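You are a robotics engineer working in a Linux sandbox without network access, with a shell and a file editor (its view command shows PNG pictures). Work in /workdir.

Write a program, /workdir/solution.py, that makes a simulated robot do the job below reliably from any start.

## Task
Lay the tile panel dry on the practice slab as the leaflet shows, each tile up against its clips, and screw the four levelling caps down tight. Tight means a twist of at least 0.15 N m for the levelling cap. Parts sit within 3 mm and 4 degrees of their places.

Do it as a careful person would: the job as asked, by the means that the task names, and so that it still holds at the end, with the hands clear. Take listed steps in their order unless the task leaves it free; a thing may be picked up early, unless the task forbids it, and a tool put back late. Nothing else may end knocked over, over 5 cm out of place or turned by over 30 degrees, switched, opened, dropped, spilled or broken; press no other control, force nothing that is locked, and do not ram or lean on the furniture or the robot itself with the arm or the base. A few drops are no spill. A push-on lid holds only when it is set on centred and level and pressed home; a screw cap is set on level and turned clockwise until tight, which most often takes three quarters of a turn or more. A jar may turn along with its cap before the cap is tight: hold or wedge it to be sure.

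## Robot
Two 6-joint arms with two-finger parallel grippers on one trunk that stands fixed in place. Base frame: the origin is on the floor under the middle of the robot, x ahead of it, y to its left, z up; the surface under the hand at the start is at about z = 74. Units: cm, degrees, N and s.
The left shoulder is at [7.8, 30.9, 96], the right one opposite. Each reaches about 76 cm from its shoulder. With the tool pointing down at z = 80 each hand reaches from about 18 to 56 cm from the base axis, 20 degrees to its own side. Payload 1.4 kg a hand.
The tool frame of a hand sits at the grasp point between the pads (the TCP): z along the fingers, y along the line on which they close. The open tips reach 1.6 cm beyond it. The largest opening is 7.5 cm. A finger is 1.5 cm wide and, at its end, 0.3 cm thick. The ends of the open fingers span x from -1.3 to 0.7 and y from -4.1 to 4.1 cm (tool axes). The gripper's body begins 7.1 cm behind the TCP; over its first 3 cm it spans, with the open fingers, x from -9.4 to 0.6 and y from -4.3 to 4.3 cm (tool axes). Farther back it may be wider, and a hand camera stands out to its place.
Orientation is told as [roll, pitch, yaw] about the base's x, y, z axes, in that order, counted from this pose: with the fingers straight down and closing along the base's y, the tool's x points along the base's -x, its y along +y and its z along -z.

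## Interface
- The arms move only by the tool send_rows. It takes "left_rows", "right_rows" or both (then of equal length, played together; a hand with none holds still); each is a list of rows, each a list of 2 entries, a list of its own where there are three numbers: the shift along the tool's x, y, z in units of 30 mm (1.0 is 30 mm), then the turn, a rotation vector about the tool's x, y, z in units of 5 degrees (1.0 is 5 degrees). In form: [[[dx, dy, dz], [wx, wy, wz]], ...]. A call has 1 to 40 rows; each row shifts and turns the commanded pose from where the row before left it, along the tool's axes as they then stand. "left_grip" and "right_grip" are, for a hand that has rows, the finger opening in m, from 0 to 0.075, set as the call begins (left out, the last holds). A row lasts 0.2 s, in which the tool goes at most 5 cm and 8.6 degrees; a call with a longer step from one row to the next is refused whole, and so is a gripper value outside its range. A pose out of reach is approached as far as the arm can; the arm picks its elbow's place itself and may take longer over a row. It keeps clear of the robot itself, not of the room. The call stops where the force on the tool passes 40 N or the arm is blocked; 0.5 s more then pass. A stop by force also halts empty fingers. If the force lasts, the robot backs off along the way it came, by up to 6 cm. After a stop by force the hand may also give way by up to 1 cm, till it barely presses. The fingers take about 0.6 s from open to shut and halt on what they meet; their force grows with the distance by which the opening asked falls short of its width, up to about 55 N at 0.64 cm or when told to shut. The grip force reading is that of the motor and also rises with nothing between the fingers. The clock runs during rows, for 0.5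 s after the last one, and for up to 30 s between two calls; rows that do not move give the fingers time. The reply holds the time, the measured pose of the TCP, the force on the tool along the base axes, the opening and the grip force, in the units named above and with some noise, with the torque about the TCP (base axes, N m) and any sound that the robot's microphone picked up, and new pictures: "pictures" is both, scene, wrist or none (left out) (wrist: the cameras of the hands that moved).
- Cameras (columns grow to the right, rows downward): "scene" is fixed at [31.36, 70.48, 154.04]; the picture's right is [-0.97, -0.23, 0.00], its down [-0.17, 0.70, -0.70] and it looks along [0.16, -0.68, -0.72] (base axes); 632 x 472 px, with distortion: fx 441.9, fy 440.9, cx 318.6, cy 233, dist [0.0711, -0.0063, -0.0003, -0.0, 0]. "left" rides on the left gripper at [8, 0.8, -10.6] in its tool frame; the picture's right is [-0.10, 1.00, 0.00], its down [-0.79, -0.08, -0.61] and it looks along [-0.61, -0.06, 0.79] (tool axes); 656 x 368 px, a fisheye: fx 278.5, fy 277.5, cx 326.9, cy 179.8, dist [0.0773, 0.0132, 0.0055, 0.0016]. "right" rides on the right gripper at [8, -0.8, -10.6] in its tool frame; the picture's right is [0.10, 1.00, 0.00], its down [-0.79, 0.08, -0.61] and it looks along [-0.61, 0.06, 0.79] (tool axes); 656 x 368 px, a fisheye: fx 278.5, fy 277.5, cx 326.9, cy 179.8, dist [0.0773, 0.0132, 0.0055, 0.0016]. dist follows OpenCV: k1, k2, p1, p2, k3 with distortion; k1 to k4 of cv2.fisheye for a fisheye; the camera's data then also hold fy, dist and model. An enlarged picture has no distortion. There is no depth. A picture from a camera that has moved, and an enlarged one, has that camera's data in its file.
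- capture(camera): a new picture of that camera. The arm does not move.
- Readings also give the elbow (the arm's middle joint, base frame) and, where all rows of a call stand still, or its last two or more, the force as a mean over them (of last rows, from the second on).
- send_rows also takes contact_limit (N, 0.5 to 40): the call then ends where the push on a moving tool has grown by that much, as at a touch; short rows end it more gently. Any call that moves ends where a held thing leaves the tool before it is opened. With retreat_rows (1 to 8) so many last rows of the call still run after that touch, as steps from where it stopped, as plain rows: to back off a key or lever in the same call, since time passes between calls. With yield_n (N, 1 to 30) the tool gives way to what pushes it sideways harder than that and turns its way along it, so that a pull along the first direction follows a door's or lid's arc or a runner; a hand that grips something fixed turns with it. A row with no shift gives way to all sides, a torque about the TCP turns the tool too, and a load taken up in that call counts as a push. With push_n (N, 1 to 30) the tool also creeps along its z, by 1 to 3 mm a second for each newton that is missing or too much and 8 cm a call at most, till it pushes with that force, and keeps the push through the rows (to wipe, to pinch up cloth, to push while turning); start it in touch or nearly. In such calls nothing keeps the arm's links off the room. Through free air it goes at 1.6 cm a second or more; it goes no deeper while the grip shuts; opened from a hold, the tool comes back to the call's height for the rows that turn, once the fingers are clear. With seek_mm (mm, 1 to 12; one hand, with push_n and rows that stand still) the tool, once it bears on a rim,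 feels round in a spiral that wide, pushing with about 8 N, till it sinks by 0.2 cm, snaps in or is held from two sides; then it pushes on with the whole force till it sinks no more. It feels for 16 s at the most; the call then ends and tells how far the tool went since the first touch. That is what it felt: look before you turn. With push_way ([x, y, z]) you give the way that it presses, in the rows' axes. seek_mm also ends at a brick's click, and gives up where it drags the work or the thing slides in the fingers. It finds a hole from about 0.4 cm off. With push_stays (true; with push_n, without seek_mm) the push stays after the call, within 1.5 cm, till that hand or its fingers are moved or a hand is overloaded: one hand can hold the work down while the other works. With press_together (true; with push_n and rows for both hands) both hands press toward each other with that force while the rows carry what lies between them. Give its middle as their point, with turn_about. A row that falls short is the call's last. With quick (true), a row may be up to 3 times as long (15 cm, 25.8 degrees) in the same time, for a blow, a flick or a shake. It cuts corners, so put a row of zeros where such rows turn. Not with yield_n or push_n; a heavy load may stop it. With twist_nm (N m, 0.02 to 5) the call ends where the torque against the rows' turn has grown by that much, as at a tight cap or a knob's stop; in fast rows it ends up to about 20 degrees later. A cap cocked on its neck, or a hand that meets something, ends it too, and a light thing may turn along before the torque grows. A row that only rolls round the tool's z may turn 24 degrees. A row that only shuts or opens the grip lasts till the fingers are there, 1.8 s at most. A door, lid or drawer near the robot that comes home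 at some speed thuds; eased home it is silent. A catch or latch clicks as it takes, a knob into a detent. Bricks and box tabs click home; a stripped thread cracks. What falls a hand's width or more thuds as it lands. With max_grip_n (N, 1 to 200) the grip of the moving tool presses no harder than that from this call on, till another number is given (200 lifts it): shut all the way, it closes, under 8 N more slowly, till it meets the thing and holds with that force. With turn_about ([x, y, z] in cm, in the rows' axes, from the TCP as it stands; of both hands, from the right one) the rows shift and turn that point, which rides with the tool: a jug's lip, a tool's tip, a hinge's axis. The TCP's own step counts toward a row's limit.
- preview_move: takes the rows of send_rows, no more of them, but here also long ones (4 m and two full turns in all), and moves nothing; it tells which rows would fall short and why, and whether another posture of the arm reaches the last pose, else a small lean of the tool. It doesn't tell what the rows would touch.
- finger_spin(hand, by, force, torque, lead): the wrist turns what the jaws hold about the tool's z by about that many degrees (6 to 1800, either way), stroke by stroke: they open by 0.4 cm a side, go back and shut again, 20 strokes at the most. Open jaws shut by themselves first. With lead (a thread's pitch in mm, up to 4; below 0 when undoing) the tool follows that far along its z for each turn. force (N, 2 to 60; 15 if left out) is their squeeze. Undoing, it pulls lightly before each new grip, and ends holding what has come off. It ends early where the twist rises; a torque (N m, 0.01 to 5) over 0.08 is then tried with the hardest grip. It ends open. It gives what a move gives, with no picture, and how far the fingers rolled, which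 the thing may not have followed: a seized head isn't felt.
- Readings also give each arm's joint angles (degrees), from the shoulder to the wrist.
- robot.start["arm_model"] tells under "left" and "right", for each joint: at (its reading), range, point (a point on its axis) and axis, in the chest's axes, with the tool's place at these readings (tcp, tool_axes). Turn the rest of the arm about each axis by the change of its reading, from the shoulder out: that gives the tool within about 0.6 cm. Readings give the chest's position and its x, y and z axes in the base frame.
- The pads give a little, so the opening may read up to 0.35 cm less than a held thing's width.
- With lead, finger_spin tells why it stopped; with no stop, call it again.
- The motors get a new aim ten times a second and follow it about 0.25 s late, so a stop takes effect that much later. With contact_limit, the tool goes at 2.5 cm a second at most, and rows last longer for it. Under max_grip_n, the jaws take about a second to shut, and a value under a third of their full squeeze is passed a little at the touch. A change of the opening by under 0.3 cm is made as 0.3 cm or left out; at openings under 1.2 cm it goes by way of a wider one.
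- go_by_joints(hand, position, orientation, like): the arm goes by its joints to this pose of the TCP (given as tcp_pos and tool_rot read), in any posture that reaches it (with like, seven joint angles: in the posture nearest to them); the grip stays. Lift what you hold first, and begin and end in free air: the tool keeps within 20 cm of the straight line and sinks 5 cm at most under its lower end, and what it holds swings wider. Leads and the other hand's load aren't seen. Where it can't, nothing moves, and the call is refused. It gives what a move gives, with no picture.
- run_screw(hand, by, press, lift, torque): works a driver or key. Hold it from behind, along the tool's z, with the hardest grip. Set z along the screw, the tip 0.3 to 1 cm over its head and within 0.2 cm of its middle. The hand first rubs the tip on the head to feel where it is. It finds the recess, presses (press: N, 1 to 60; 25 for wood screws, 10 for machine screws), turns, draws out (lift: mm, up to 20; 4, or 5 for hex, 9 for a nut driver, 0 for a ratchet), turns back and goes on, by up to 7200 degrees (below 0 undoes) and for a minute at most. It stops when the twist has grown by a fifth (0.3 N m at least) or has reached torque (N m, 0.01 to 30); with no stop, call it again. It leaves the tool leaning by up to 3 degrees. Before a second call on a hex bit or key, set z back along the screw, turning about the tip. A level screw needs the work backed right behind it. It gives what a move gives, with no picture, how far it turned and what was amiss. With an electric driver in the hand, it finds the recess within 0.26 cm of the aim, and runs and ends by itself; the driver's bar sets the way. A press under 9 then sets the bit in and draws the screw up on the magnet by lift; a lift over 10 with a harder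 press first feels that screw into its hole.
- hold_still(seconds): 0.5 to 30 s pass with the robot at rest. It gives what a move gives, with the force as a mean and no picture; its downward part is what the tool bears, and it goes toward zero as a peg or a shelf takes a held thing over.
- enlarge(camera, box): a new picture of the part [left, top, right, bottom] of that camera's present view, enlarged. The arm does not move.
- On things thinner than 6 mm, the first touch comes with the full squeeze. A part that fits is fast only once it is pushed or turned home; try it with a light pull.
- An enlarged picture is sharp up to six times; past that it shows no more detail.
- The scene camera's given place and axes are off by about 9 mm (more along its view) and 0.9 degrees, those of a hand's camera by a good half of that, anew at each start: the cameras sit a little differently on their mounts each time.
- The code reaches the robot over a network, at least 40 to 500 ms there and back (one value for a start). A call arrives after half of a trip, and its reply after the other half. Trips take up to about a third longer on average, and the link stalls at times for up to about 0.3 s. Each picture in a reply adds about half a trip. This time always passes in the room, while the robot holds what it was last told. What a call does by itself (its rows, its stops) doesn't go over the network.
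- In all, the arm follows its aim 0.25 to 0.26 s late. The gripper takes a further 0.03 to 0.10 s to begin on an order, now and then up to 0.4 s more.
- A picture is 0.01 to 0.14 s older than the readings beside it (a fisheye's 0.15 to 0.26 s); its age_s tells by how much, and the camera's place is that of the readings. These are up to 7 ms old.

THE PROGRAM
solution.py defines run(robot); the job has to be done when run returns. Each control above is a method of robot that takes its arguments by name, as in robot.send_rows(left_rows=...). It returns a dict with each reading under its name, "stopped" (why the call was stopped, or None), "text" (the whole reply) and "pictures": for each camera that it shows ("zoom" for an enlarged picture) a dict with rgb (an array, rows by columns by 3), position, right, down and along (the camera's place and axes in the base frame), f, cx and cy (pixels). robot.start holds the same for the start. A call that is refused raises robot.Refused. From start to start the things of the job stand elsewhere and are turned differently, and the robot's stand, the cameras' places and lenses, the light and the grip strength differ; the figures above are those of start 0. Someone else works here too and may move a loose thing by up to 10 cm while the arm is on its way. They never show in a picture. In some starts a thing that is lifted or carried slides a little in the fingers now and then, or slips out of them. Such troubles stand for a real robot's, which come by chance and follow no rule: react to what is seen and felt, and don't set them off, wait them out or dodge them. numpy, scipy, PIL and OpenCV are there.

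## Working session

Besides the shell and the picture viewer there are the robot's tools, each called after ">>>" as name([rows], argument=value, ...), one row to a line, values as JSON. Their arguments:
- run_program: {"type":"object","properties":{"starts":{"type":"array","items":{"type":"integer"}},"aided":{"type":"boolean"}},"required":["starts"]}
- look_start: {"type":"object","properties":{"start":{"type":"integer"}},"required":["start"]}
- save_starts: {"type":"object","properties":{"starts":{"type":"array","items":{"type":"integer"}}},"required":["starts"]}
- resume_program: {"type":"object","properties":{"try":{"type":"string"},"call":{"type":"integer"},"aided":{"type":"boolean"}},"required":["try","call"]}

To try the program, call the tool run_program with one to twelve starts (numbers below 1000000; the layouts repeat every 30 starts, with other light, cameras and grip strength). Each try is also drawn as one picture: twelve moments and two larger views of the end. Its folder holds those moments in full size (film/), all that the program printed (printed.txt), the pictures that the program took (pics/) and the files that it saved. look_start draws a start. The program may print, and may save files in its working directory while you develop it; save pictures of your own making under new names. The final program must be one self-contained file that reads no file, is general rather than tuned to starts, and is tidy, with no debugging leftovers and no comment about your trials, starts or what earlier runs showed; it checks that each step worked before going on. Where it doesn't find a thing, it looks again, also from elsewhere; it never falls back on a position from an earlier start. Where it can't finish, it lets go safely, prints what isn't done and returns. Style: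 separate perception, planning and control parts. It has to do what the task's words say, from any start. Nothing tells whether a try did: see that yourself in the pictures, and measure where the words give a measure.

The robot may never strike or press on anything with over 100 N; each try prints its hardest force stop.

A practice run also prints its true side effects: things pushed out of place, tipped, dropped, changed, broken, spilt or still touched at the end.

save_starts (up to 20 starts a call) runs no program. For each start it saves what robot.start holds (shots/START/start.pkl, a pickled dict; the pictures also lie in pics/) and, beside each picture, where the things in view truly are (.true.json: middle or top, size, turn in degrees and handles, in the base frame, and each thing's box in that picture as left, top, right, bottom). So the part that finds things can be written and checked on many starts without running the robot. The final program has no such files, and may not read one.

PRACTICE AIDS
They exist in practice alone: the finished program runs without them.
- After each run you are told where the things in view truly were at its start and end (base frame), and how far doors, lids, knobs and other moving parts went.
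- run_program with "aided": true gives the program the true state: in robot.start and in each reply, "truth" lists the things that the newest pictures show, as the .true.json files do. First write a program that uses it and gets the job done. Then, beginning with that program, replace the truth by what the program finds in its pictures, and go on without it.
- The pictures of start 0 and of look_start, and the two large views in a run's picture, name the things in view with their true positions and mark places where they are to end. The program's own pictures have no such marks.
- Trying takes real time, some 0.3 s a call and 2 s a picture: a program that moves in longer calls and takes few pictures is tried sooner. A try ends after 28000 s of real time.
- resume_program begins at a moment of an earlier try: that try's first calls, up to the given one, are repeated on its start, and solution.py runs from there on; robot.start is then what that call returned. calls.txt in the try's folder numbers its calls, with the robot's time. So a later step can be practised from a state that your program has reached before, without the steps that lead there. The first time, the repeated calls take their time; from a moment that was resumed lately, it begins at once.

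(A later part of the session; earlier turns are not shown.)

```bash
cd /workdir/dev; cat src/80_skills* src/82_hands*
```

```text
# =============================================================================
# Control: looking about
# =============================================================================

PARKING = (28.0, 42.0, 96.0)
FIRST_VIEWS = [((36, 12, 97), -20, 10), ((34, 22, 104), -30, 25), ((36, 4, 102), 0, 20), ((40, 26, 98), -55, 10)]
SLAB_VIEWS = [(24, -30, 10, 0), (20, -85, 0, 12), (22, 45, 15, -10), (19, 0, 28, 0)]
BOARD_VIEWS = [(6, 26, 10), (6, 38, 10), (-13, 38, 0), (-13, 26, 0)]
CLOSE_VIEWS = [(-80, 0), (0, 0), (-45, 15), (40, 10)]


class Lookout:
    """Both arms, one at a time, and the scene that they keep in view. held is the part in the
    busy arm's hand and grip tells how it sits there; taken tells how it sat when it was taken, or last slid."""

    def __init__(self, robot):
        self.arms = [Arm(robot, hand) for hand in ("left", "right")]
        self.scene = Scene()
        self.busy = list(self.arms)
        self.held = self.grip = self.taken = None

    def _move(self, arm, posture, opening=None):
        points = [finger_points(*sorted((round(arm.opening, 1), round(opening or arm.opening, 1)))), HAND_BODY]
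        if self.held is not None:
            shape = self.held.kind.shape
            points.append(apply(inverse(self.grip.tool), np.r_[shape.corners, shape.points]))
        way = passage(arm.calibration, Terrain(self.scene.others(self.held)), arm.posture, posture, np.concatenate(points))
        arm.travel(way, [2.5] + [3.0 if self.held else 4.0] * (len(way) - 3) + [1.2, 1.2], opening)

    def park(self, arm):
        self._move(arm, arm.linkage.joints(pose(np.multiply(PARKING, (1, arm.side, 1)), tool_rotation(0))))
        self.busy.remove(arm)

    def use(self, arm):
        for other in [other for other in self.busy if other is not arm]:
            self.park(other)
        if arm not in self.busy:
            arm.take_aim()
        self.busy = [arm]

    def travel(self, arm, tool, opening=None):
        self.use(arm)
        if self.held is None:
            arm.cancel_drift(20)
        self._move(arm, arm.calibration.joints(tool), opening)

    def look(self, arm, closely=None):
        """Takes pictures, and corrects the arm's calibration if the slab shows in them."""
        look = arm.look(closely)
        if self.held is not None:
            self.held.pose = look.tool @ inverse(self.grip.tool)
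        before = look.tool  # DEV
        look.anchored = arm.eye.learn_from_slab(look, self.scene.parts)
        REC.note(tag="look", hand=arm.hand, eye=look.eye, tool=look.tool, pred=before, ok=look.anchored, fit=arm.eye.last and (arm.eye.last.agreement, arm.eye.last.seen), grey=arm.eye.grey, w=look.opening, nv=len(look.views), parts=[(p.kind.name, p.pose, p.placed) for p in self.scene.parts])  # DEV
        return look

    def view(self, arm, point, distance, yaw, tilt, roll=0.0, closely=None):
        """A look at a point, or None where the arm can't get one."""
        tool = viewpoint(arm.calibration, np.array(point, float), distance, yaw, tilt, roll)
        if tool is None:
            return None
        self.travel(arm, tool, WIDEST_OPENING)
        return self.look(arm, closely)

    def find_slab(self, arm):
        self.use(arm)
        for position, yaw, tilt in FIRST_VIEWS:
            if arm.eye.knows_slab:
                break
            tool = pose(np.multiply(position, (1, arm.side, 1)), tool_rotation(yaw * arm.side, tilt))
            self._move(arm, arm.linkage.joints(tool), WIDEST_OPENING)
            arm.eye.find_slab(arm.picture(), arm.joints, arm.slack, arm.opening)
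        return arm.eye.knows_slab

    def calibrate(self, arm):
        """Learns the arm's errors from looks at the slab and at its own fingers."""
        fingers_seen = 0
        for distance, yaw, tilt, roll in SLAB_VIEWS:
            look = self.view(arm, (0, 3 * arm.side, 0), distance, yaw * arm.side, tilt, roll * arm.side)
            if look is not None and fingers_seen < 2:
                arm.enlarge(look, apply(look.tool, [(0, 4.5, 1.5), (0, -4.5, -2)]))
                fingers_seen += arm.eye.learn_from_fingers(look)

    def survey(self, arm):
        for x, y, tilt in BOARD_VIEWS:
            look = self.view(arm, (x, y * arm.side, BOARD_Z), 30, 0, tilt)
            if look is not None:
                self.scene.update(look)

    def nearest_arm(self, point):
        """The arm whose shoulder is nearest to a point; the busy one is kept unless it is much farther."""
        return min(self.arms, key=lambda arm: norm(apply(arm.calibration.base, arm.linkage.shoulder) - point)
                   - 8 * (arm in self.busy))

    def search_round(self, point, kind):
        """Looks for what is lacking of a kind: first round a point, then all over the bench.
        The longer that takes, the less sure a find has to be."""
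        spots = [np.array((x, y, BOARD_Z)) for x in (-14, 0, 14) for y in range(-45, 46, 15)]
        spots.sort(key=lambda spot: norm(spot - point))
        for count, (spot, yaw) in enumerate([(point, 0), (point, 40), (point, -40)] + [(spot, 0) for spot in spots]):
            if kind not in self.scene.lacking(0.9 - 0.04 * count):
                break
            look = self.view(self.nearest_arm(spot), spot, 26, yaw, 10)
            if look is not None:
                self.scene.update(look, kind)
            print(f"   #{REC.n} search", [(p.centre.round(1).tolist(), round(p.credit, 2)) for p in self.scene.parts if p.kind is kind and not p.placed])  # DEV
        return kind not in self.scene.lacking()

    def inspect(self, place, part, from_here=False):
        """Looks at a part from one side after another till it is plain whether it sits in a place.
        Gives None if it does not show; one that sat there before is taken to do so unless it is plainly gone."""
        guess, level, looks, credits = part.pose, place.levelled(part), [], []
        for yaw, tilt in [(None, None)] * from_here + CLOSE_VIEWS:
            corners = apply(part.pose, part.kind.shape.corners)
            arm = self.busy[0] if yaw is None else self.nearest_arm(part.centre)
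            look = self.look(arm, corners) if yaw is None else self.view(
                arm, part.centre, 15 + part.kind.shape.radius / 2, yaw * arm.side, tilt, closely=corners)
            if look is None or not look.anchored:
                print(f"   #{REC.n} inspect", yaw, "no look" if look is None else "not anchored")  # DEV
                continue
            looks.append(look)
            credits = self.scene.refine(part, guess, level, looks)
            print(f"   #{REC.n} inspect", yaw, np.array(credits), place.error(part), "sd", np.sqrt(np.diag(part.spread)), place.admits(part), place.is_plain(part)); REC.note(tag="rest", kind=part.kind.name, pose=part.pose, place=place.pose)  # DEV
            harmless = place.admits(part) or place.gap(part) > LARGEST_GAP
            if sum(credits) > (1.0 if part.kind is TRIM else 0.75) and place.is_plain(part) and (harmless or len(credits) > 2):
                break
        if credits:
            part.credit = max(credits)
            return place.admits(part)
        gone = 2 * sum(self.scene.is_gone(part, look) for look in looks) > len(looks)
        return True if part.placed and not gone else None


# =============================================================================
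# Control: taking a part, setting it down, pushing it, turning a cap
# =============================================================================

GRIP_FORCE = {"tile": 45, "trim": 50, "clip": 30, "cap": 25}
WEIGHT = {"tile": 1.1, "trim": 0.4, "clip": 0.03, "cap": 0.1}
DOWN_FORCE, SLIDE_FORCE, PUSH_FORCE, SCREW_FORCE = 1.2, 0.8, 1.0, 1.0
SCREW_SQUEEZE, SNUG_TWIST, TIGHT_TWIST = 55, 0.08, 0.21
RUNNING_SPEED, TIGHTENING_SPEED, TIGHTENING_ANGLE = 1.9, 0.19, 24


class Hands(Lookout):
    """What the hands do with the parts. overruns counts how often the held part has missed its guides."""

    overruns = 0

    def approach(self, route):
        """Brings a hand over a part and looks at it from there. Gives the pick, if the part is there beyond doubt."""
        part, pick = route.part, route.pick()
        for _ in range(3):
            if pick is None:
                break
            begun = pick
            self.travel(pick.arm, pick_hover(pick.tool), WIDEST_OPENING if pick.opening < 4 else pick.opening)
            self.scene.update(self.look(pick.arm, apply(part.pose, part.kind.shape.corners)))
            print(f"   #{REC.n} hover credit {part.credit:.2f}", part.centre, part in self.scene.parts)  # DEV
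            if part not in self.scene.parts or part.credit < 0.58 - 0.04 * len(self.scene.letdowns_at(part)):
                self.scene.note_letdown(part, pick.arm.hand, pick.tool)
                self.scene.lose(part)
                break
            pick = route.renew(begun)
            if pick and pick.arm is begun.arm and np.all(np.abs(twist_between(begun.tool, pick.tool)) < (1.5, 1.5, 1.5, 10, 10, 10)):
                return pick
        return None

    @staticmethod
    def _close_in(arm, tool):
        """Repeats the end of a move while the arm has stuck short of it. Gives whether it has got there."""
        for _ in range(2):
            if np.all(np.abs(twist_between(tool, arm.tool)[:3]) < (0.3, 0.3, 0.18)):
                break
            arm.glide([tool], 0.3)
        print("   at", _, twist_between(tool, arm.tool))  # DEV
        return norm(twist_between(tool, arm.tool)[:3]) < 0.7

    def holds(self, arm, grip):
        return 0.08 < arm.opening and -0.45 < arm.opening - grip.width < 0.6

    def take(self, part, pick):
        """Takes a part from its hover. Gives whether the hand holds it; till it does, the try counts as a letdown."""
        arm = pick.arm
        self.scene.note_letdown(part, arm.hand, pick.tool)
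        arm.glide([backed_off(pick.tool, 3.2), backed_off(pick.tool, 1.0), pick.tool], (1.0, 0.9, 0.5), pick.opening)
        arrived = self._close_in(arm, pick.tool)
        if arrived:
            arm.grip(0.0, max_grip_n=GRIP_FORCE[part.kind.sort])
        print("   width", arm.opening, pick.grip.width)  # DEV
        if arrived and self.holds(arm, pick.grip):
            self.scene.letdowns.pop()
            self.held, self.grip = part, grip_made(part, pick, arm.tool, arm.opening)
            self.taken, self.overruns = self.grip, 0
            arm.load = WEIGHT[part.kind.sort], apply(inverse(self.grip.tool), part.kind.shape.centre)
        else:
            arm.grip(pick.opening)
        arm.glide([backed_off(arm.tool, 3.0)], 0.8)
        return self.held is not None

    def measure_grip(self, arm):
        """Looks how the part sits in the hand. Gives by how far its corners differ from what was thought."""
        part, corners = self.held, self.held.kind.shape.corners
        look = self.look(arm, apply(arm.tool @ inverse(self.grip.tool), corners))
        if not self.holds(arm, self.grip):
            raise Stopped("the part has slipped out")
        thought = part.pose = look.tool @ inverse(self.grip.tool)
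        found, slid = find_in_hand(part.kind, look.tool @ inverse(self.taken.tool), look, self.scene.others(part))
        if found is not None:
            part.pose, self.grip = found, Grip(inverse(found) @ look.tool, self.grip.width)
            self.taken = self.grip if slid else self.taken
        print(f"   #{REC.n} grip", found is not None, "SLID" * slid, twist_between(inverse(look.tool) @ thought, inverse(self.grip.tool)), look.anchored)  # DEV
        REC.note(tag="grip", kind=part.kind.name, pose=part.pose, guess=thought)  # DEV
        return np.linalg.norm(apply(part.pose, corners) - apply(thought, corners), axis=1).max()

    def bring(self, route, arm, aside):
        """Carries the held part to over where it is to be set down. Gives the put, if there is one."""
        for _ in range(3):
            put = route.put(arm, self.grip, aside)
            if put is None:
                break
            self.travel(arm, put.poses[0] @ self.grip.tool)
            if self.measure_grip(arm) < 0.6:
                break
        return put

    def descend(self, arm, put):
        """Lowers the held part in stages till it touches down. Gives False if it comes to rest too high."""
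        touch, height = put.poses[1], put.way.height
        corners = self.held.kind.shape.corners
        print("   hover", twist_between(put.poses[0], self.held.pose))  # DEV
        for level in np.linspace(height, -0.2, 2 + int(height / 1.3))[1:]:
            arm.glide([shifted(touch, UP * level) @ self.grip.tool], 0.4)
            rise = (apply(arm.tool @ inverse(self.grip.tool), corners) - apply(touch, corners))[:, 2].max() - max(level, 0)
            print(f"   level {level:.1f} rise {rise:.2f}", twist_between(shifted(touch, UP * max(level, 0)), arm.tool @ inverse(self.grip.tool)))  # DEV
            if rise > (1.0 if not put.is_final else 0.6 if level > 0 else 0.48):
                return False
        return True

    def slide(self, arm, stage, goal):
        """Pushes the held part down and up against its guides. Gives False if it has run well past them;
        it may then sit higher in the hand than it seems, and is aimed lower the next time."""
        point = apply(inverse(goal @ self.grip.tool), stage.point)
        aim = shifted(goal, 0.12 * stage.push - (0.1 + 0.3 * min(self.overruns, 2)) * UP)
        force = SLIDE_FORCE * stage.push - DOWN_FORCE * UP
        for _ in range(4):
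            arm.glide([aim @ self.grip.tool], 0.2 if stage.push.any() else 1.2, press=(force, point))
            short = (stage.point - apply(arm.tool, point)) * stage.push
            yaw = twist_between(goal @ self.grip.tool, arm.tool)[5]
            print("   slide", force, "miss", apply(arm.tool, point) - stage.point, twist_between(goal @ self.grip.tool, arm.tool)[3:])  # DEV
            if not stage.push.any() or short.min() < -0.5 or (short.max() < 0.08 and abs(yaw) < 0.9):
                break
            force = force + 0.7 * stage.push * (short > 0.08)
            aim = turned_about(aim, -UP * yaw * 0.8 * (abs(yaw) > 0.6), stage.point)
        return short.min() > -0.75

    def seat(self, arm, put):
        """Takes the held part along its way. Gives whether it is to be let go where it has got to."""
        stages = zip(put.way.stages[1:], put.poses[2:])
        if not self.descend(arm, put):
            return False
        if put.way.binds:
            with contextlib.suppress(Stopped):
                for stage, goal in stages:
                    self.slide(arm, stage, goal)
            return True
        if not all(self.slide(arm, stage, goal) for stage, goal in stages):
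            self.overruns += 1
            return False
        if not put.is_final:
            return True
        self.measure_grip(arm)
        print("   seen", twist_between(put.poses[-1], self.held.pose))  # DEV
        miss = twist_between(put.poses[-1], self.held.pose)[:3]
        return max(*np.abs(miss * put.way.stages[-1].push), miss[2]) < 0.42

    def set_down(self, route, arm, tries):
        """Carries the held part on and lets go of it; after that many tries at its place, on a spare spot.
        Gives the put, or None if the part is still held."""
        for aside in [False] * tries + [True] * 2:
            put = self.bring(route, arm, aside)
            if put is None:
                continue
            print(f"  #{REC.n} put", put.is_final, desc(put.poses[-1] @ self.grip.tool), round(put.cost, 1), put.way.stages[-1].push)  # DEV
            if self.seat(arm, put):
                self.release(arm, put.way.rest)
                return put
            arm.relax()
            arm.glide([shifted(arm.tool, UP * put.way.height)], 0.5)
        return None

    def release(self, arm, rest):
        """Lets go of the held part, which should come to rest at that pose, and backs off."""
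        part, grip = self.held, self.grip
        self.held = self.grip = arm.load = None
        part.pose, part.spread = rest, spread_of(0.15, 1.5)
        terrain = Terrain(self.scene.others(part))
        gap = min((RELEASE_GAP, 0.4, 0.7), key=lambda gap: terrain.crowding(arm.tool[None], grip.width, grip.opening(gap))[0] - gap)
        self._withdraw(arm, grip.opening(gap))

    @staticmethod
    def _withdraw(arm, opening):
        arm.relax()
        arm.grip(opening)
        arm.glide([backed_off(arm.tool, 1.5), backed_off(arm.tool, 5.0)], (0.5, 1.2))
        arm.grip(WIDEST_OPENING)

    def let_go(self):
        """Sets the held part down on whatever lies under it."""
        arm, part = self.busy[0], self.held
        hanging = arm.tool @ inverse(self.grip.tool)
        drop = Terrain(self.scene.others(part)).gaps(hanging[None], part.kind.shape.skin[0], (0.0,))[0][0]
        with contextlib.suppress(Stopped):
            arm.glide([shifted(arm.tool, -UP * drop)], 0.5)
        self.release(arm, arm.tool @ inverse(self.grip.tool))

    def push(self, push, distance):
        """Pushes a part over that distance, up to its stop."""
        arm = push.arm
        start, end = (shifted(push.tool, push.direction * way) for way in (-PUSH_RUN_UP, distance + 0.1))
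        self.travel(arm, shifted(start, UP * 2.5), push.opening)
        self.look(arm)
        arm.glide([start], 0.5)
        if self._close_in(arm, start):
            arm.glide([push.tool], 0.25)
            for strength in PUSH_FORCE * np.array([1.0, 1.8, 2.6]):
                arm.glide([end], 0.2, press=(push.direction * strength, UP * FINGER_TIP))
                print("   pushed", strength, twist_between(end, arm.tool))  # DEV
                if twist_between(arm.tool, end)[:3] @ push.direction < 0.2:
                    break
            arm.relax()
        back = shifted(arm.tool, -push.direction * 0.5)
        arm.glide([back, shifted(back, UP * 4.5)], (0.4, 1.2))
        arm.grip(WIDEST_OPENING)

    def _reach_round(self, stroke, angle, height):
        """Brings the open jaws round a cap."""
        self.travel(stroke.arm, backed_off(stroke.at(angle, height), 3.0), stroke.opening)
        self.look(stroke.arm)
        stroke.arm.glide([stroke.at(angle, height)], 0.7)

    @staticmethod
    def _turn(stroke, start, end, height, speed, twist):
        """Grips a cap anew at one angle of a stroke and turns it to another, or till it withstands a twist (N m).
        The hand bears down, so that the cap does not pull its clip out of the pocket.
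        Gives how far it has turned, and whether it has met that twist."""
        arm, press = stroke.arm, (-UP * SCREW_FORCE, stroke.grip_point)
        arm.glide(stroke.arc(stroke.angle_of(arm.tool), start, height), RUNNING_SPEED, stroke.opening, max_grip_n=SCREW_SQUEEZE)
        arm.cancel_drift(6)
        try:
            arm.glide(stroke.arc(start, end, height, THREAD_PITCH), speed, 0.0, press,
                      surge=2.0 * (speed > TIGHTENING_SPEED), max_grip_n=SCREW_SQUEEZE, twist_nm=twist)
        except Stopped as stop:
            print(f"   #{REC.n} h {height:.2f} twist {twist:.2f} met after {stroke.angle_of(arm.tool) - start:.1f}", str(stop)[:60])  # DEV
            if "torque" not in str(stop):
                raise
            return stroke.angle_of(arm.tool) - start, True
        print(f"   #{REC.n} h {height:.2f} twist {twist:.2f} Mz {arm.moment[2]:.2f} w {arm.opening}", twist_between(stroke.at(end, height - THREAD_PITCH * (end - start) / 360), arm.tool))  # DEV
        if abs(end - stroke.angle_of(arm.tool)) > 1.5:
            arm.relax()
        return end - start, False

    def _tighten(self, stroke, height):
        """Turns a cap slowly till it withstands the full twist from the outset. Gives False if it still runs freely."""
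        start, free_turns = (stroke.angle - TIGHTENING_ANGLE) / 2, 0
        for _ in range(6):
            turned, met = self._turn(stroke, start, start + TIGHTENING_ANGLE, height, TIGHTENING_SPEED, TIGHT_TWIST)
            free_turns += not met
            if (met and turned < 6) or free_turns == 2:
                break
        return met

    def screw(self, stroke, cap):
        """Runs a cap down till it is snug, and then tightens it. Gives whether it has got tight."""
        height, snug_twist, tight = stroke.height_of(cap), SNUG_TWIST, False
        self._reach_round(stroke, 0, height)
        for _ in range(math.ceil((height + 0.6) / THREAD_PITCH * 360 / stroke.angle) + 1):
            speed = RUNNING_SPEED if height > 0.3 else RUNNING_SPEED / 2
            turned, snug = self._turn(stroke, 0, stroke.angle, height, speed, snug_twist)
            height -= THREAD_PITCH * turned / 360
            cap.pose = flat_pose(stroke.foot + UP * max(height, 0.0))
            if snug:
                snug_twist = min(1.3 * snug_twist, 0.15)
                if tight := self._tighten(stroke, height):
                    break
        self._withdraw(stroke.arm, stroke.opening)
        return tight

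    def unscrew(self, stroke, cap):
        """Loosens a cap by one stroke."""
        height = stroke.height_of(cap)
        self._reach_round(stroke, stroke.angle, height)
        self._turn(stroke, stroke.angle, 0, height, RUNNING_SPEED, 4 * TIGHT_TWIST)
        self._withdraw(stroke.arm, stroke.opening)

    def recover(self):
        """After a stop: notes whether the held part has slipped out, and lifts the hands clear."""
        for arm in self.busy:
            with contextlib.suppress(Stopped):
                arm.relax()
            if self.held is not None and not self.holds(arm, self.grip):
                self.held.pose = arm.tool @ inverse(self.grip.tool)
                self.scene.lose(self.held)
                self.held = self.grip = arm.load = None
            with contextlib.suppress(Stopped):
                if self.held is None:
                    arm.grip(arm.opening + 0.6)
                arm.glide([backed_off(arm.tool, 3.0)], 0.8)
```

```bash
cd /workdir/dev; cat src/90_job* src/70_arm*
```

```text
# =============================================================================
# The job
# =============================================================================

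MOST_TRIES, MOST_ROUNDS = 16, 4
PUSH_OPENING, HIGHEST_TIGHT_CAP, FALL_RANGE = 6.8, 0.65, 13.0


class Job:
    """Works through the leaflet's steps, and goes back to whatever is found out of its place."""

    def __init__(self, robot):
        self.hands = Hands(robot)
        self.scene, self.steps = self.hands.scene, leaflet_steps()
        self.places = [place for step in self.steps for place in step]
        self.caps = sorted(self.steps[-1], key=lambda cap: cap.pose[0, 3])

    def attempt(self, action, *arguments, times=1):
        """Carries out an action; where the robot stops it, the hands are lifted clear before the next time."""
        for _ in range(times):
            try:
                return action(*arguments)
            except Stopped as stop:
                print(f"#{REC.n} STOPPED in {action.__name__}:", stop)  # DEV
                self.hands.recover()
        return None

    def get_ready(self, arm):
        if not self.hands.find_slab(arm):
            return False
        self.hands.calibrate(arm)
        self.hands.survey(arm)
        return True

    def loose(self, kind):
        """The loose parts of a kind; if one of them lies on the slab, that one."""
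        parts = [part for part in self.scene.parts if part.kind is kind and not part.placed]
        return [part for part in parts if over_slab(part.centre)] or parts

    def route_to(self, place):
        parts = [self.hands.held] if self.hands.held else self.loose(place.kind)
        return best_route(self.hands.arms, parts, self.scene, place) if parts else None

    def next_place(self):
        """The open place of the earliest step; of several, the one that is begun or else the hardest to serve."""
        for step in self.steps:
            places = [place for place in step if place.part is None]
            if places:
                begun = [place for place in places if place.tries]
                return begun[0] if begun else max(places, key=lambda place: getattr(self.route_to(place), "cost", 0))
        return None

    def find_missing(self):
        """Looks for the parts that are not where they were, and checks what they may have fallen on."""
        while self.scene.missing and self.hands.held is None:
            part = self.scene.missing[-1]
            print(f"#{REC.n} looking for", part.kind.name, part.centre)  # DEV
            point = np.array([*part.centre[:2], 0.0])
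            self.hands.search_round(point, part.kind)
            self.scene.missing.remove(part)
            self.review([place for place in self.places if norm(place.pose[:3, 3] - point) < FALL_RANGE])

    def carry(self, route, tries=3):
        """Takes a part along one leg of a route; with no tries at its place, aside.
        Gives the put, or None if that has not worked."""
        hands = self.hands
        if hands.held is None:
            pick = hands.approach(route)
            if pick is None:
                print(f"#{REC.n} {route.place.name}: no pick after the approach", route.part in self.scene.parts)  # DEV
                return None
            print(f"#{REC.n} {route.place.name}: {pick.arm.hand} {desc(pick.tool)} cost {route.cost:.1f} lean {lean_of(route.part.pose):.0f}")  # DEV
            if not hands.take(route.part, pick):
                return None
            hands.measure_grip(pick.arm)
        return hands.set_down(route, hands.busy[0], tries)

    def push_home(self, place, part, sits):
        """Pushes a tile up to its clips if there is a gap. Gives whether it was pushed.
        Tight caps are loosened for that only if the tile does not sit."""
        gap, clamps = place.gap(part), [cap for cap in self.caps if cap.tight and cap.borders(place)]
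        if gap < LARGEST_GAP or (sits and clamps):
            return False
        for cap in clamps:
            self.loosen(cap)
        point = place.pose[:3, 3] + place.outward * (2.5 + gap) - Y_AXIS * np.sign(place.pose[1, 3])
        push = plan_push(self.hands.arms, Terrain(self.scene.parts), point, -place.outward, PUSH_OPENING, (0.3, 0.95))
        print(f"  #{REC.n} push {gap:.2f}", push and (push.arm.hand, desc(push.tool), round(push.cost, 1)))  # DEV
        if push is not None:
            self.hands.push(push, gap)
            part.pose = place.pose
        return push is not None

    def confirm(self, place, part, from_here=False):
        """Checks that a part sits in its place, and pushes it there if that is all it lacks."""
        sits = self.hands.inspect(place, part, from_here)
        for _ in range(2):
            if sits is None or not self.push_home(place, part, sits):
                break
            sits = self.hands.inspect(place, part, True)
        place.part, part.placed = part if sits else None, bool(sits)
        place.rejections += not sits
        if not sits: print(f"#{REC.n} NOT SEATED", place.name, sits)  # DEV
        if sits is None:
            self.scene.lose(part)

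    def is_clamped(self, place, part):
        """Whether a part lies about at its place, where it is screwed on or has a cap over it."""
        error = place.error(part)
        if place.kind is CAP:
            return norm(error[:2]) < 1 and error[2] < THREAD_LENGTH - 0.35
        return norm(error[:2]) < 2 and any(cap.part and cap.borders(place) for cap in self.caps)

    def clearing_route(self, part):
        """A route for a loose part that keeps the fingers from another one, if there is such a part."""
        skin = apply(part.pose, part.kind.shape.skin[0])
        for other, place in itertools.product(self.scene.others(part), self.places):
            if not other.placed and place.part is None and place.kind is other.kind and other.distance(skin).min() < 1.5:
                route = best_route(self.hands.arms, [other], self.scene, place)
                if not self.is_clamped(place, other) and route.pick() is not None:
                    return route
        return None

    def get_at(self, place, part):
        """Deals with a part that can't be taken: clears the way to it, or else looks at it again."""
        print(f"#{REC.n} no pick for", place.name, part.centre, lean_of(part.pose))  # DEV
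        if not self.is_clamped(place, part) and (route := self.clearing_route(part)) is not None:
            self.carry(route, 0)
        elif norm(place.error(part)[:3]) > 2:
            self.scene.lose(part)
        elif place.rejections < 4:
            self.confirm(place, part)
        else:
            place.part, place.faulty, part.placed = part, True, True

    def serve(self, place):
        """One try at a place."""
        route = self.route_to(place)
        if route is None:
            print(f"#{REC.n} no part for", place.name)  # DEV
            if not self.hands.search_round(place.pose[:3, 3], place.kind):
                place.tries += MOST_TRIES // 3
            return
        part, free_hand = route.part, self.hands.held is None
        if free_hand and place.admits(part):
            self.confirm(place, part)
        elif free_hand and (self.is_clamped(place, part) or route.pick() is None):
            self.get_at(place, part)
        elif (put := self.carry(route)) is not None and put.is_final:
            self.confirm(place, part, True)

    def is_hemmed_in(self, place):
        """A clip under a tile, and a tile between two others, can't move and hardly shows."""
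        tiles = sum(other.part is not None and other.kind.sort == "tile" and other.borders(place) for other in self.places)
        return tiles >= {"clip": 1, "tile": 2}.get(place.kind.sort, math.inf)

    def review(self, places):
        """Checks that parts still sit in their places."""
        for place in sorted(places, key=lambda place: place.pose[1, 3] * -self.hands.busy[0].side):
            if place.part is not None and not place.faulty and not self.is_hemmed_in(place):
                print(f"#{REC.n} review", place.name)  # DEV
                self.attempt(self.confirm, place, place.part, times=3)

    def lay(self):
        """Fills the open places. Gives whether it has filled them all."""
        while True:
            self.attempt(self.find_missing, times=3)
            place = self.next_place()
            if place is None or place.tries >= MOST_TRIES:
                return place is None
            REC.checkpoint(self)  # DEV
            place.tries += 1
            self.attempt(self.serve, place)
            if place.part is None and place.tries % 4 == 0 and self.hands.held is None:
                self.review([other for other in self.places if other.borders(place)])

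    def stroke_for(self, cap):
        return plan_stroke(self.hands.arms, self.scene.parts, cap.pose[:3, 3])

    def loosen(self, cap):
        if (stroke := self.stroke_for(cap)) is not None:
            print(f"#{REC.n} loosen", cap.name)  # DEV
            cap.tight = False
            self.hands.unscrew(stroke, cap.part)

    def tighten(self, cap):
        """Screws a cap tight and checks that it is down on the tiles; one that has jammed higher up is freed."""
        if (stroke := self.stroke_for(cap)) is None:
            return
        print(f"#{REC.n} tighten {cap.name}: {stroke.arm.hand} {stroke.angle} {desc(stroke.tool)} cost {stroke.cost:.1f} h {stroke.height_of(cap.part):.2f}")  # DEV
        tight = self.attempt(self.hands.screw, stroke, cap.part)
        self.confirm(cap, cap.part, True)
        if tight and cap.part is not None:
            cap.tight = True
            if stroke.height_of(cap.part) > HIGHEST_TIGHT_CAP:
                self.loosen(cap)

    def undone(self):
        return [place for place in self.places if place.part is None or (place.kind is CAP and not place.tight)]

    def work(self):
        """Setting the caps on may jolt the outer tiles and tightening may drag them, so each is followed by a review."""
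        for _ in range(MOST_ROUNDS):
            if not self.undone() or not self.lay():
                break
            REC.checkpoint(self)  # DEV
            self.review([place for place in self.places if place.outward is not None])
            for cap in self.caps * 3:
                if not cap.tight and all(place.part for place in self.places):
                    REC.checkpoint(self)  # DEV
                    self.attempt(self.tighten, cap)
            REC.checkpoint(self)  # DEV
            self.review([place for place in self.places if place.kind is not CAP])

    def finish(self):
        if self.hands.held is not None:
            self.attempt(self.hands.let_go)
        for arm in list(self.hands.busy):
            self.attempt(self.hands.park, arm, times=3)
        faults = [place.name + (" is not tight" if place.part else " is not in place") for place in self.undone()]
        faults += [place.name + " does not seem to sit well" for place in self.places if place.faulty]
        print("Not done: " + "; ".join(faults) + "." if faults else "The panel is laid and its caps are tight.")


def run(robot):
    job = Job(robot)
    if all(job.attempt(job.get_ready, arm, times=3) for arm in job.hands.arms):
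        job.work()
    job.finish()


# =============================================================================
# Control: moving a soft arm whose joints stick
# =============================================================================

ROW_SHIFT, ROW_TURN, MOST_ROWS = 30.0 / 10, 5.0, 40
OUT_OF_REACH = "out of reach"
JOINT_STIFFNESS = np.array([0.7, 1.4, 1.4, 0.11, 0.11, 0.11])


def read_pose(reply, hand):
    rotation = Rotation.from_euler("xyz", reply[hand + "_tool_rot"], degrees=True).as_matrix()
    return pose(reply[hand + "_tcp_pos"], rotation @ FINGERS_DOWN)


def eased(count):
    """Shares of a way for that many rows, starting and ending gently."""
    speeds = np.minimum(np.minimum(np.arange(1, count + 1), np.arange(count, 0, -1)), 3)
    return np.cumsum(speeds) / speeds.sum()


class Stopped(Exception):
    """The robot has ended a move by itself: the hand met something, or lost what it held."""


class Lag:
    """By how many degrees each joint trails its command, learnt by a Kalman filter for each.

    The terms are a middle, the friction against either way, the growth of both with the lever of
    the hand's weight, and the sag under a load."""

    USUAL = [(0.03, -0.13, -0.38, 0.08, -0.03, 0.03), (0.35, 1.47, 0.9, 0.75, 0.7, 0.63),
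             (0.0, -0.1, 0.0, 0.0, 0.35, 0.0), (0.0, 0.28, 0.0, 0.15, 0.0, 0.0), (1.0,) * 6]
    SIGMAS = [(0.1, 0.12, 0.22, 0.15, 0.07, 0.1), (0.05, 0.07, 0.1, 0.1, 0.05, 0.06),
              (0.0, 0.1, 0.25, 0.2, 0.15, 0.0), (0.0, 0.05, 0.2, 0.1, 0.05, 0.0), (0.35,) * 6]
    SCATTER = np.array([0.12, 0.22, 0.33, 0.26, 0.13, 0.14])

    def __init__(self):
        self.weights = np.array(self.USUAL).T
        self.spread = np.array([np.diag(sigmas ** 2) for sigmas in np.array(self.SIGMAS).T])

    @staticmethod
    def terms(directions, levers, sag):
        return np.stack([np.ones(6), directions, levers / 10, directions * levers / 10, sag], 1)

    def lead(self, *state):
        return (self.weights * self.terms(*state)).sum(axis=1)

    def learn(self, trails, directions, levers, sag):
        terms = self.terms(directions, levers, sag)
        misfits = trails - (self.weights * terms).sum(axis=1)
        for j in np.flatnonzero(directions):
            shared = self.spread[j] @ terms[j]
            expected = terms[j] @ shared + self.SCATTER[j] ** 2
            gain = shared / max(expected, misfits[j] ** 2 / 6)
            self.weights[j] += gain * misfits[j]
            self.spread[j] -= np.outer(gain, shared)


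class Arm:
    """One arm. It leads its commands by the joints' lag, and by what they give under a force.

    load is the weight in the hand and its point in the tool frame; bend is the part of the
    command that makes the tool press on something. The command is reckoned from the rows sent,
    and drifts; reckoned counts the calls since it was last set outright."""

    def __init__(self, robot, hand):
        self.robot, self.hand, self.side = robot, hand, 1 if hand == "left" else -1
        start = robot.start
        self.linkage = Linkage(self.side, start["chest position"])
        self.eye = Eye(self.linkage, start["pictures"][hand], read_pose(start, hand))
        self.calibration, self.lag = self.eye.calibration, Lag()
        self.load, self.bend, self.came, self.reckoned = None, np.zeros(6), np.zeros(6), 0
        self.aim = read_pose(start, hand)
        self.joints, self.slack = self.linkage.joints(self.aim), np.zeros(6)
        self._take(start)
        self.goal = self.posture

    @property
    def tool(self):
        return self.calibration.tool(self.joints, self.slack)

    @property
    def posture(self):
        """The joints' readings without their play."""
        return self.joints - self.calibration.play * self.slack

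    @property
    def command(self):
        return self.linkage.joints(self.aim)

    def _take(self, reply):
        """Takes up the readings of a reply; the joints and the tool's pose refine each other."""
        coarse = np.delete(reply[self.hand + "_joint angles"], 2)
        weights = 1 / np.array([0.006] * 3 + [0.03] * 3)
        slope = derivative(self.linkage.tool, coarse) * weights[:, None]
        misfit = twist_between(self.linkage.tool(coarse), read_pose(reply, self.hand)) * weights
        joints = coarse + np.linalg.solve(slope.T @ slope + np.eye(6) / 0.03 ** 2, slope.T @ misfit)
        self.slack = np.clip(self.slack + (joints - self.joints) / self.calibration.play, -1, 1)
        self.calibration.travel(joints - self.joints)
        self.joints, self.opening = joints, reply[self.hand + "_grip_width"]
        self.force, self.moment = np.array(reply[self.hand + "_contact_force"]), np.array(reply[self.hand + "_moment"])  # DEV
        return reply

    def give(self, posture, force, point):
        """By how much the joints give when the tool exerts a force (N) at a point of its own frame."""
        slope = derivative(lambda joints: self.calibration.tool(joints, 0.0) @ pose(point), posture)
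        return slope[:3].T @ np.degrees(force) / 100 / JOINT_STIFFNESS

    def _burden(self, posture):
        """The levers of the hand's weight, and the sag under the load."""
        sag = np.zeros(6) if self.load is None else self.give(posture, UP * self.load[0], self.load[1])
        return self.linkage.levers(posture), sag

    def _rows(self, aims):
        rows = []
        for aim in aims:
            step = inverse(self.aim) @ aim
            shift, spin = step[:3, 3], turn_vector(step[:3, :3])
            parts = max(1, math.ceil(norm(shift) / 4.9), math.ceil(norm(spin) / 8.5))
            for i in range(parts):
                along = turn(spin * i / parts).T @ shift / parts
                rows.append([(along / ROW_SHIFT).tolist(), (spin / parts / ROW_TURN).tolist()])
            self.aim = aim
        return rows

    def send(self, commands, opening=None, **options):
        """Plays joint commands as rows. Gives the last reply."""
        self.came, self.reckoned = np.zeros(6), self.reckoned + 1
        rows = self._rows([self.linkage.tool(np.clip(command, LOWEST_JOINTS + 0.5, HIGHEST_JOINTS - 0.5))
                           for command in commands])
        if opening is not None:
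            options[self.hand + "_grip"] = min(max(opening, 0.0), WIDEST_OPENING) / 100
        for first in range(0, len(rows), MOST_ROWS):
            try:
                reply = self._take(self.robot.send_rows(**{self.hand + "_rows": rows[first:first + MOST_ROWS]}, **options))
                reason = reply["stopped"] or (OUT_OF_REACH in reply["text"] and OUT_OF_REACH)
            except self.robot.Refused as refusal:
                reason = f"refused: {refusal}"
            if reason:
                self.take_aim()
                raise Stopped(reason)
        return reply

    def _at_ease(self):
        """The command with which the arm stays where it is and presses on nothing."""
        return self.joints + self.lag.lead(np.zeros(6), *self._burden(self.joints))

    def set_command(self, joints):
        """Sets the command outright, to joint angles near the present ones. Gives whether the robot took it."""
        aim = self.linkage.tool(joints)
        angles = Rotation.from_matrix(aim[:3, :3] @ FINGERS_DOWN).as_euler("xyz", degrees=True)
        before = self.tool  # DEV
        try:
            self._take(self.robot.go_by_joints(hand=self.hand, position=aim[:3, 3].tolist(), orientation=angles.tolist(),
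                                               like=np.insert(self.joints, 2, 0.0).tolist()))
        except self.robot.Refused:
            print("   refused")  # DEV
            return False
        REC.note(tag="sync", hand=self.hand, calls=self.reckoned, jump=twist_between(before, self.tool))  # DEV
        self.aim, self.reckoned = aim, 0
        return True

    def take_aim(self):
        """Sets the command anew where the arm stands. The robot changes it by itself whenever either arm is stopped."""
        joints = np.clip(self._at_ease(), LOWEST_JOINTS + 3, HIGHEST_JOINTS - 3)
        if not any(self.set_command(joints + lift * np.array([0, -1, 0.5, 0, 0, 0])) for lift in (0.0, 0.5, 1.5, 3.0)):
            self.aim, self.reckoned = self.linkage.tool(self.joints), math.inf
        self.goal, self.bend = self.posture, np.zeros(6)

    def cancel_drift(self, calls):
        if self.reckoned >= calls:
            self.set_command(self.command)

    def relax(self):
        """Takes the push out of the arm, so that it stays put when it is freed."""
        self.send([self._at_ease()])
        self.goal, self.bend = self.posture, np.zeros(6)

    def follow(self, postures, speeds, opening=None, press=None, surge=0.0, **options):
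        """Moves through the postures, to each at about so many cm a row. Gives the ways the joints last turned.

        press is a force and its point; it builds up on the way, and the arm then goes on from its
        last goal rather than from where it is, and so keeps its push. Between the first rows and
        the last it presses harder by surge times that force. With a limit on their squeeze among the
        options, the jaws get to their opening before the arm sets out."""
        way = np.array([self.posture if press is None else self.goal, *postures])
        bend = np.zeros(6) if press is None else self.give(way[-1], *press)
        tools = [self.linkage.tool(posture) for posture in way]
        steps = [twist_between(a, b) for a, b in zip(tools, tools[1:])]
        lengths = np.cumsum([0.0] + [max(norm(step[:3]) / speed, norm(step[3:]) / min(4 * speed, 7.5), 1e-6)
                                     for step, speed in zip(steps, np.broadcast_to(speeds, len(steps)))])
        count = math.ceil(max(lengths[-1] + min(lengths[-1], 2), np.abs(bend - self.bend).max() / 0.8))
        shares = np.r_[0, eased(count)]
        timed = np.stack([np.interp(shares * lengths[-1], lengths, angles) for angles in way.T], 1)
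        commands, directions, run = self._led(timed)
        commands += self.bend + np.outer(shares, bend - self.bend)
        for i in range(1, count if surge else 0):
            commands[i] += surge * min(i, count - i, 2) / 2 * self.give(timed[i], *press)
        try:
            self.send([self.command, *commands] if "max_grip_n" in options else commands, opening, **options)
        except Stopped as stop:
            if str(stop) == OUT_OF_REACH and not options:
                self.linkage.barred.append(way[-1])
            raise
        self.goal, self.bend = way[-1], bend
        if press is None:
            self.slack = np.where(run > 1.5, directions, self.slack)
        REC.note(tag="follow", hand=self.hand, q=self.joints, cmd=self.command, goal=self.goal, dirs=directions, run=run, bend=bend, slack=self.slack, load=self.load, press=press, tool=self.tool)  # DEV
        return directions * (run > 1.0)

    def _led(self, timed):
        """Commands that lead each joint along its timed angles. Small turns back are left out."""
        ahead, directions, run = self.command - self.bend - timed[0], np.zeros(6), np.zeros(6)
        commands, held, burden = [], timed[0].copy(), self._burden(timed[-1])
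        for i, posture in enumerate(timed[1:], 1):
            coming = np.sign(timed[i:] - timed[i - 1:-1])
            same_way = np.cumprod(coming == coming[0], axis=0).sum(axis=0)
            stretch = timed[i - 1 + same_way, np.arange(6)] - held
            going = (np.abs(stretch) > 0.08) | (coming[0] == directions)
            going &= (posture - held) * coming[0] > 0
            run = np.where(going, np.where(coming[0] == directions, run, 0) + np.abs(posture - held), run)
            directions = np.where(going, coming[0], directions)
            ahead = np.where(going, self.lag.lead(directions, *burden) + self.calibration.play * directions, ahead)
            if i == 1:
                commands.append(held + ahead)
            held = np.where(going, posture, held)
            commands.append(held + ahead)
        return np.array(commands), directions, run

    def travel(self, postures, speeds, opening=None):
        """Moves through free air, so that the lag can be learnt once the arm has come to rest.
        If it ends far off, the command is not what it was reckoned to be."""
        self.came = self.follow(postures, speeds, opening)
        if norm(twist_between(self.linkage.tool(self.posture), self.linkage.tool(self.goal))[:3]) > 1.0:
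            print("   far off", twist_between(self.linkage.tool(self.posture), self.linkage.tool(self.goal)))  # DEV
            self.take_aim()
            self.follow(postures[-1:], 1.0)

    def glide(self, tools, speeds, opening=None, press=None, **options):
        """Moves the tool along straight lines through some poses."""
        postures, paces = [], []
        start = self.tool if press is None else self.calibration.tool(self.goal, 0.0)
        for a, b, speed in zip([start, *tools], tools, np.broadcast_to(speeds, len(tools))):
            twist = twist_between(a, b)
            count = 1 + int(max(norm(twist[:3]) / 1.5, norm(twist[3:]) / 5))
            postures += [self.calibration.joints(moved(a, twist * (i + 1) / count)) for i in range(count)]
            paces += [speed] * count
        self.follow(postures, paces, opening, press, **options)

    def grip(self, opening, **options):
        self.send([self.command], opening, **options)

    def picture(self):
        """A picture from the hand's camera once the arm has come to rest."""
        came, pictures = self.came, self.send([self.command], pictures="wrist")["pictures"]
        REC.note(tag="lag", hand=self.hand, trail=self.command - self.joints, came=came, burden=self._burden(self.joints), lead=self.lag.lead(came, *self._burden(self.joints)), weights=self.lag.weights.copy())  # DEV
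        self.lag.learn(self.command - self.joints, came, *self._burden(self.joints))
        return (pictures if self.hand in pictures else self.robot.capture(camera=self.hand)["pictures"])[self.hand]

    def look(self, closely=None):
        """Takes a picture and, if points are given, an enlarged one round them."""
        look = self.eye.look([self.picture()], self.joints, self.slack, self.opening)
        if closely is not None:
            self.enlarge(look, closely)
        return look

    def enlarge(self, look, points):
        wide = look.views[0]
        pixels = wide.project(look.in_camera(points))
        half = np.clip(np.ptp(pixels, axis=0).max() / 2 + 12, 60, 150)
        middle = np.clip((pixels.min(axis=0) + pixels.max(axis=0)) / 2, half, wide.size - half)
        box = [int(v) for v in (*(middle - half), *(middle + half))]
        look.views.append(View(self.robot.enlarge(camera=self.hand, box=box)["pictures"]["zoom"], self.eye.grey))
```

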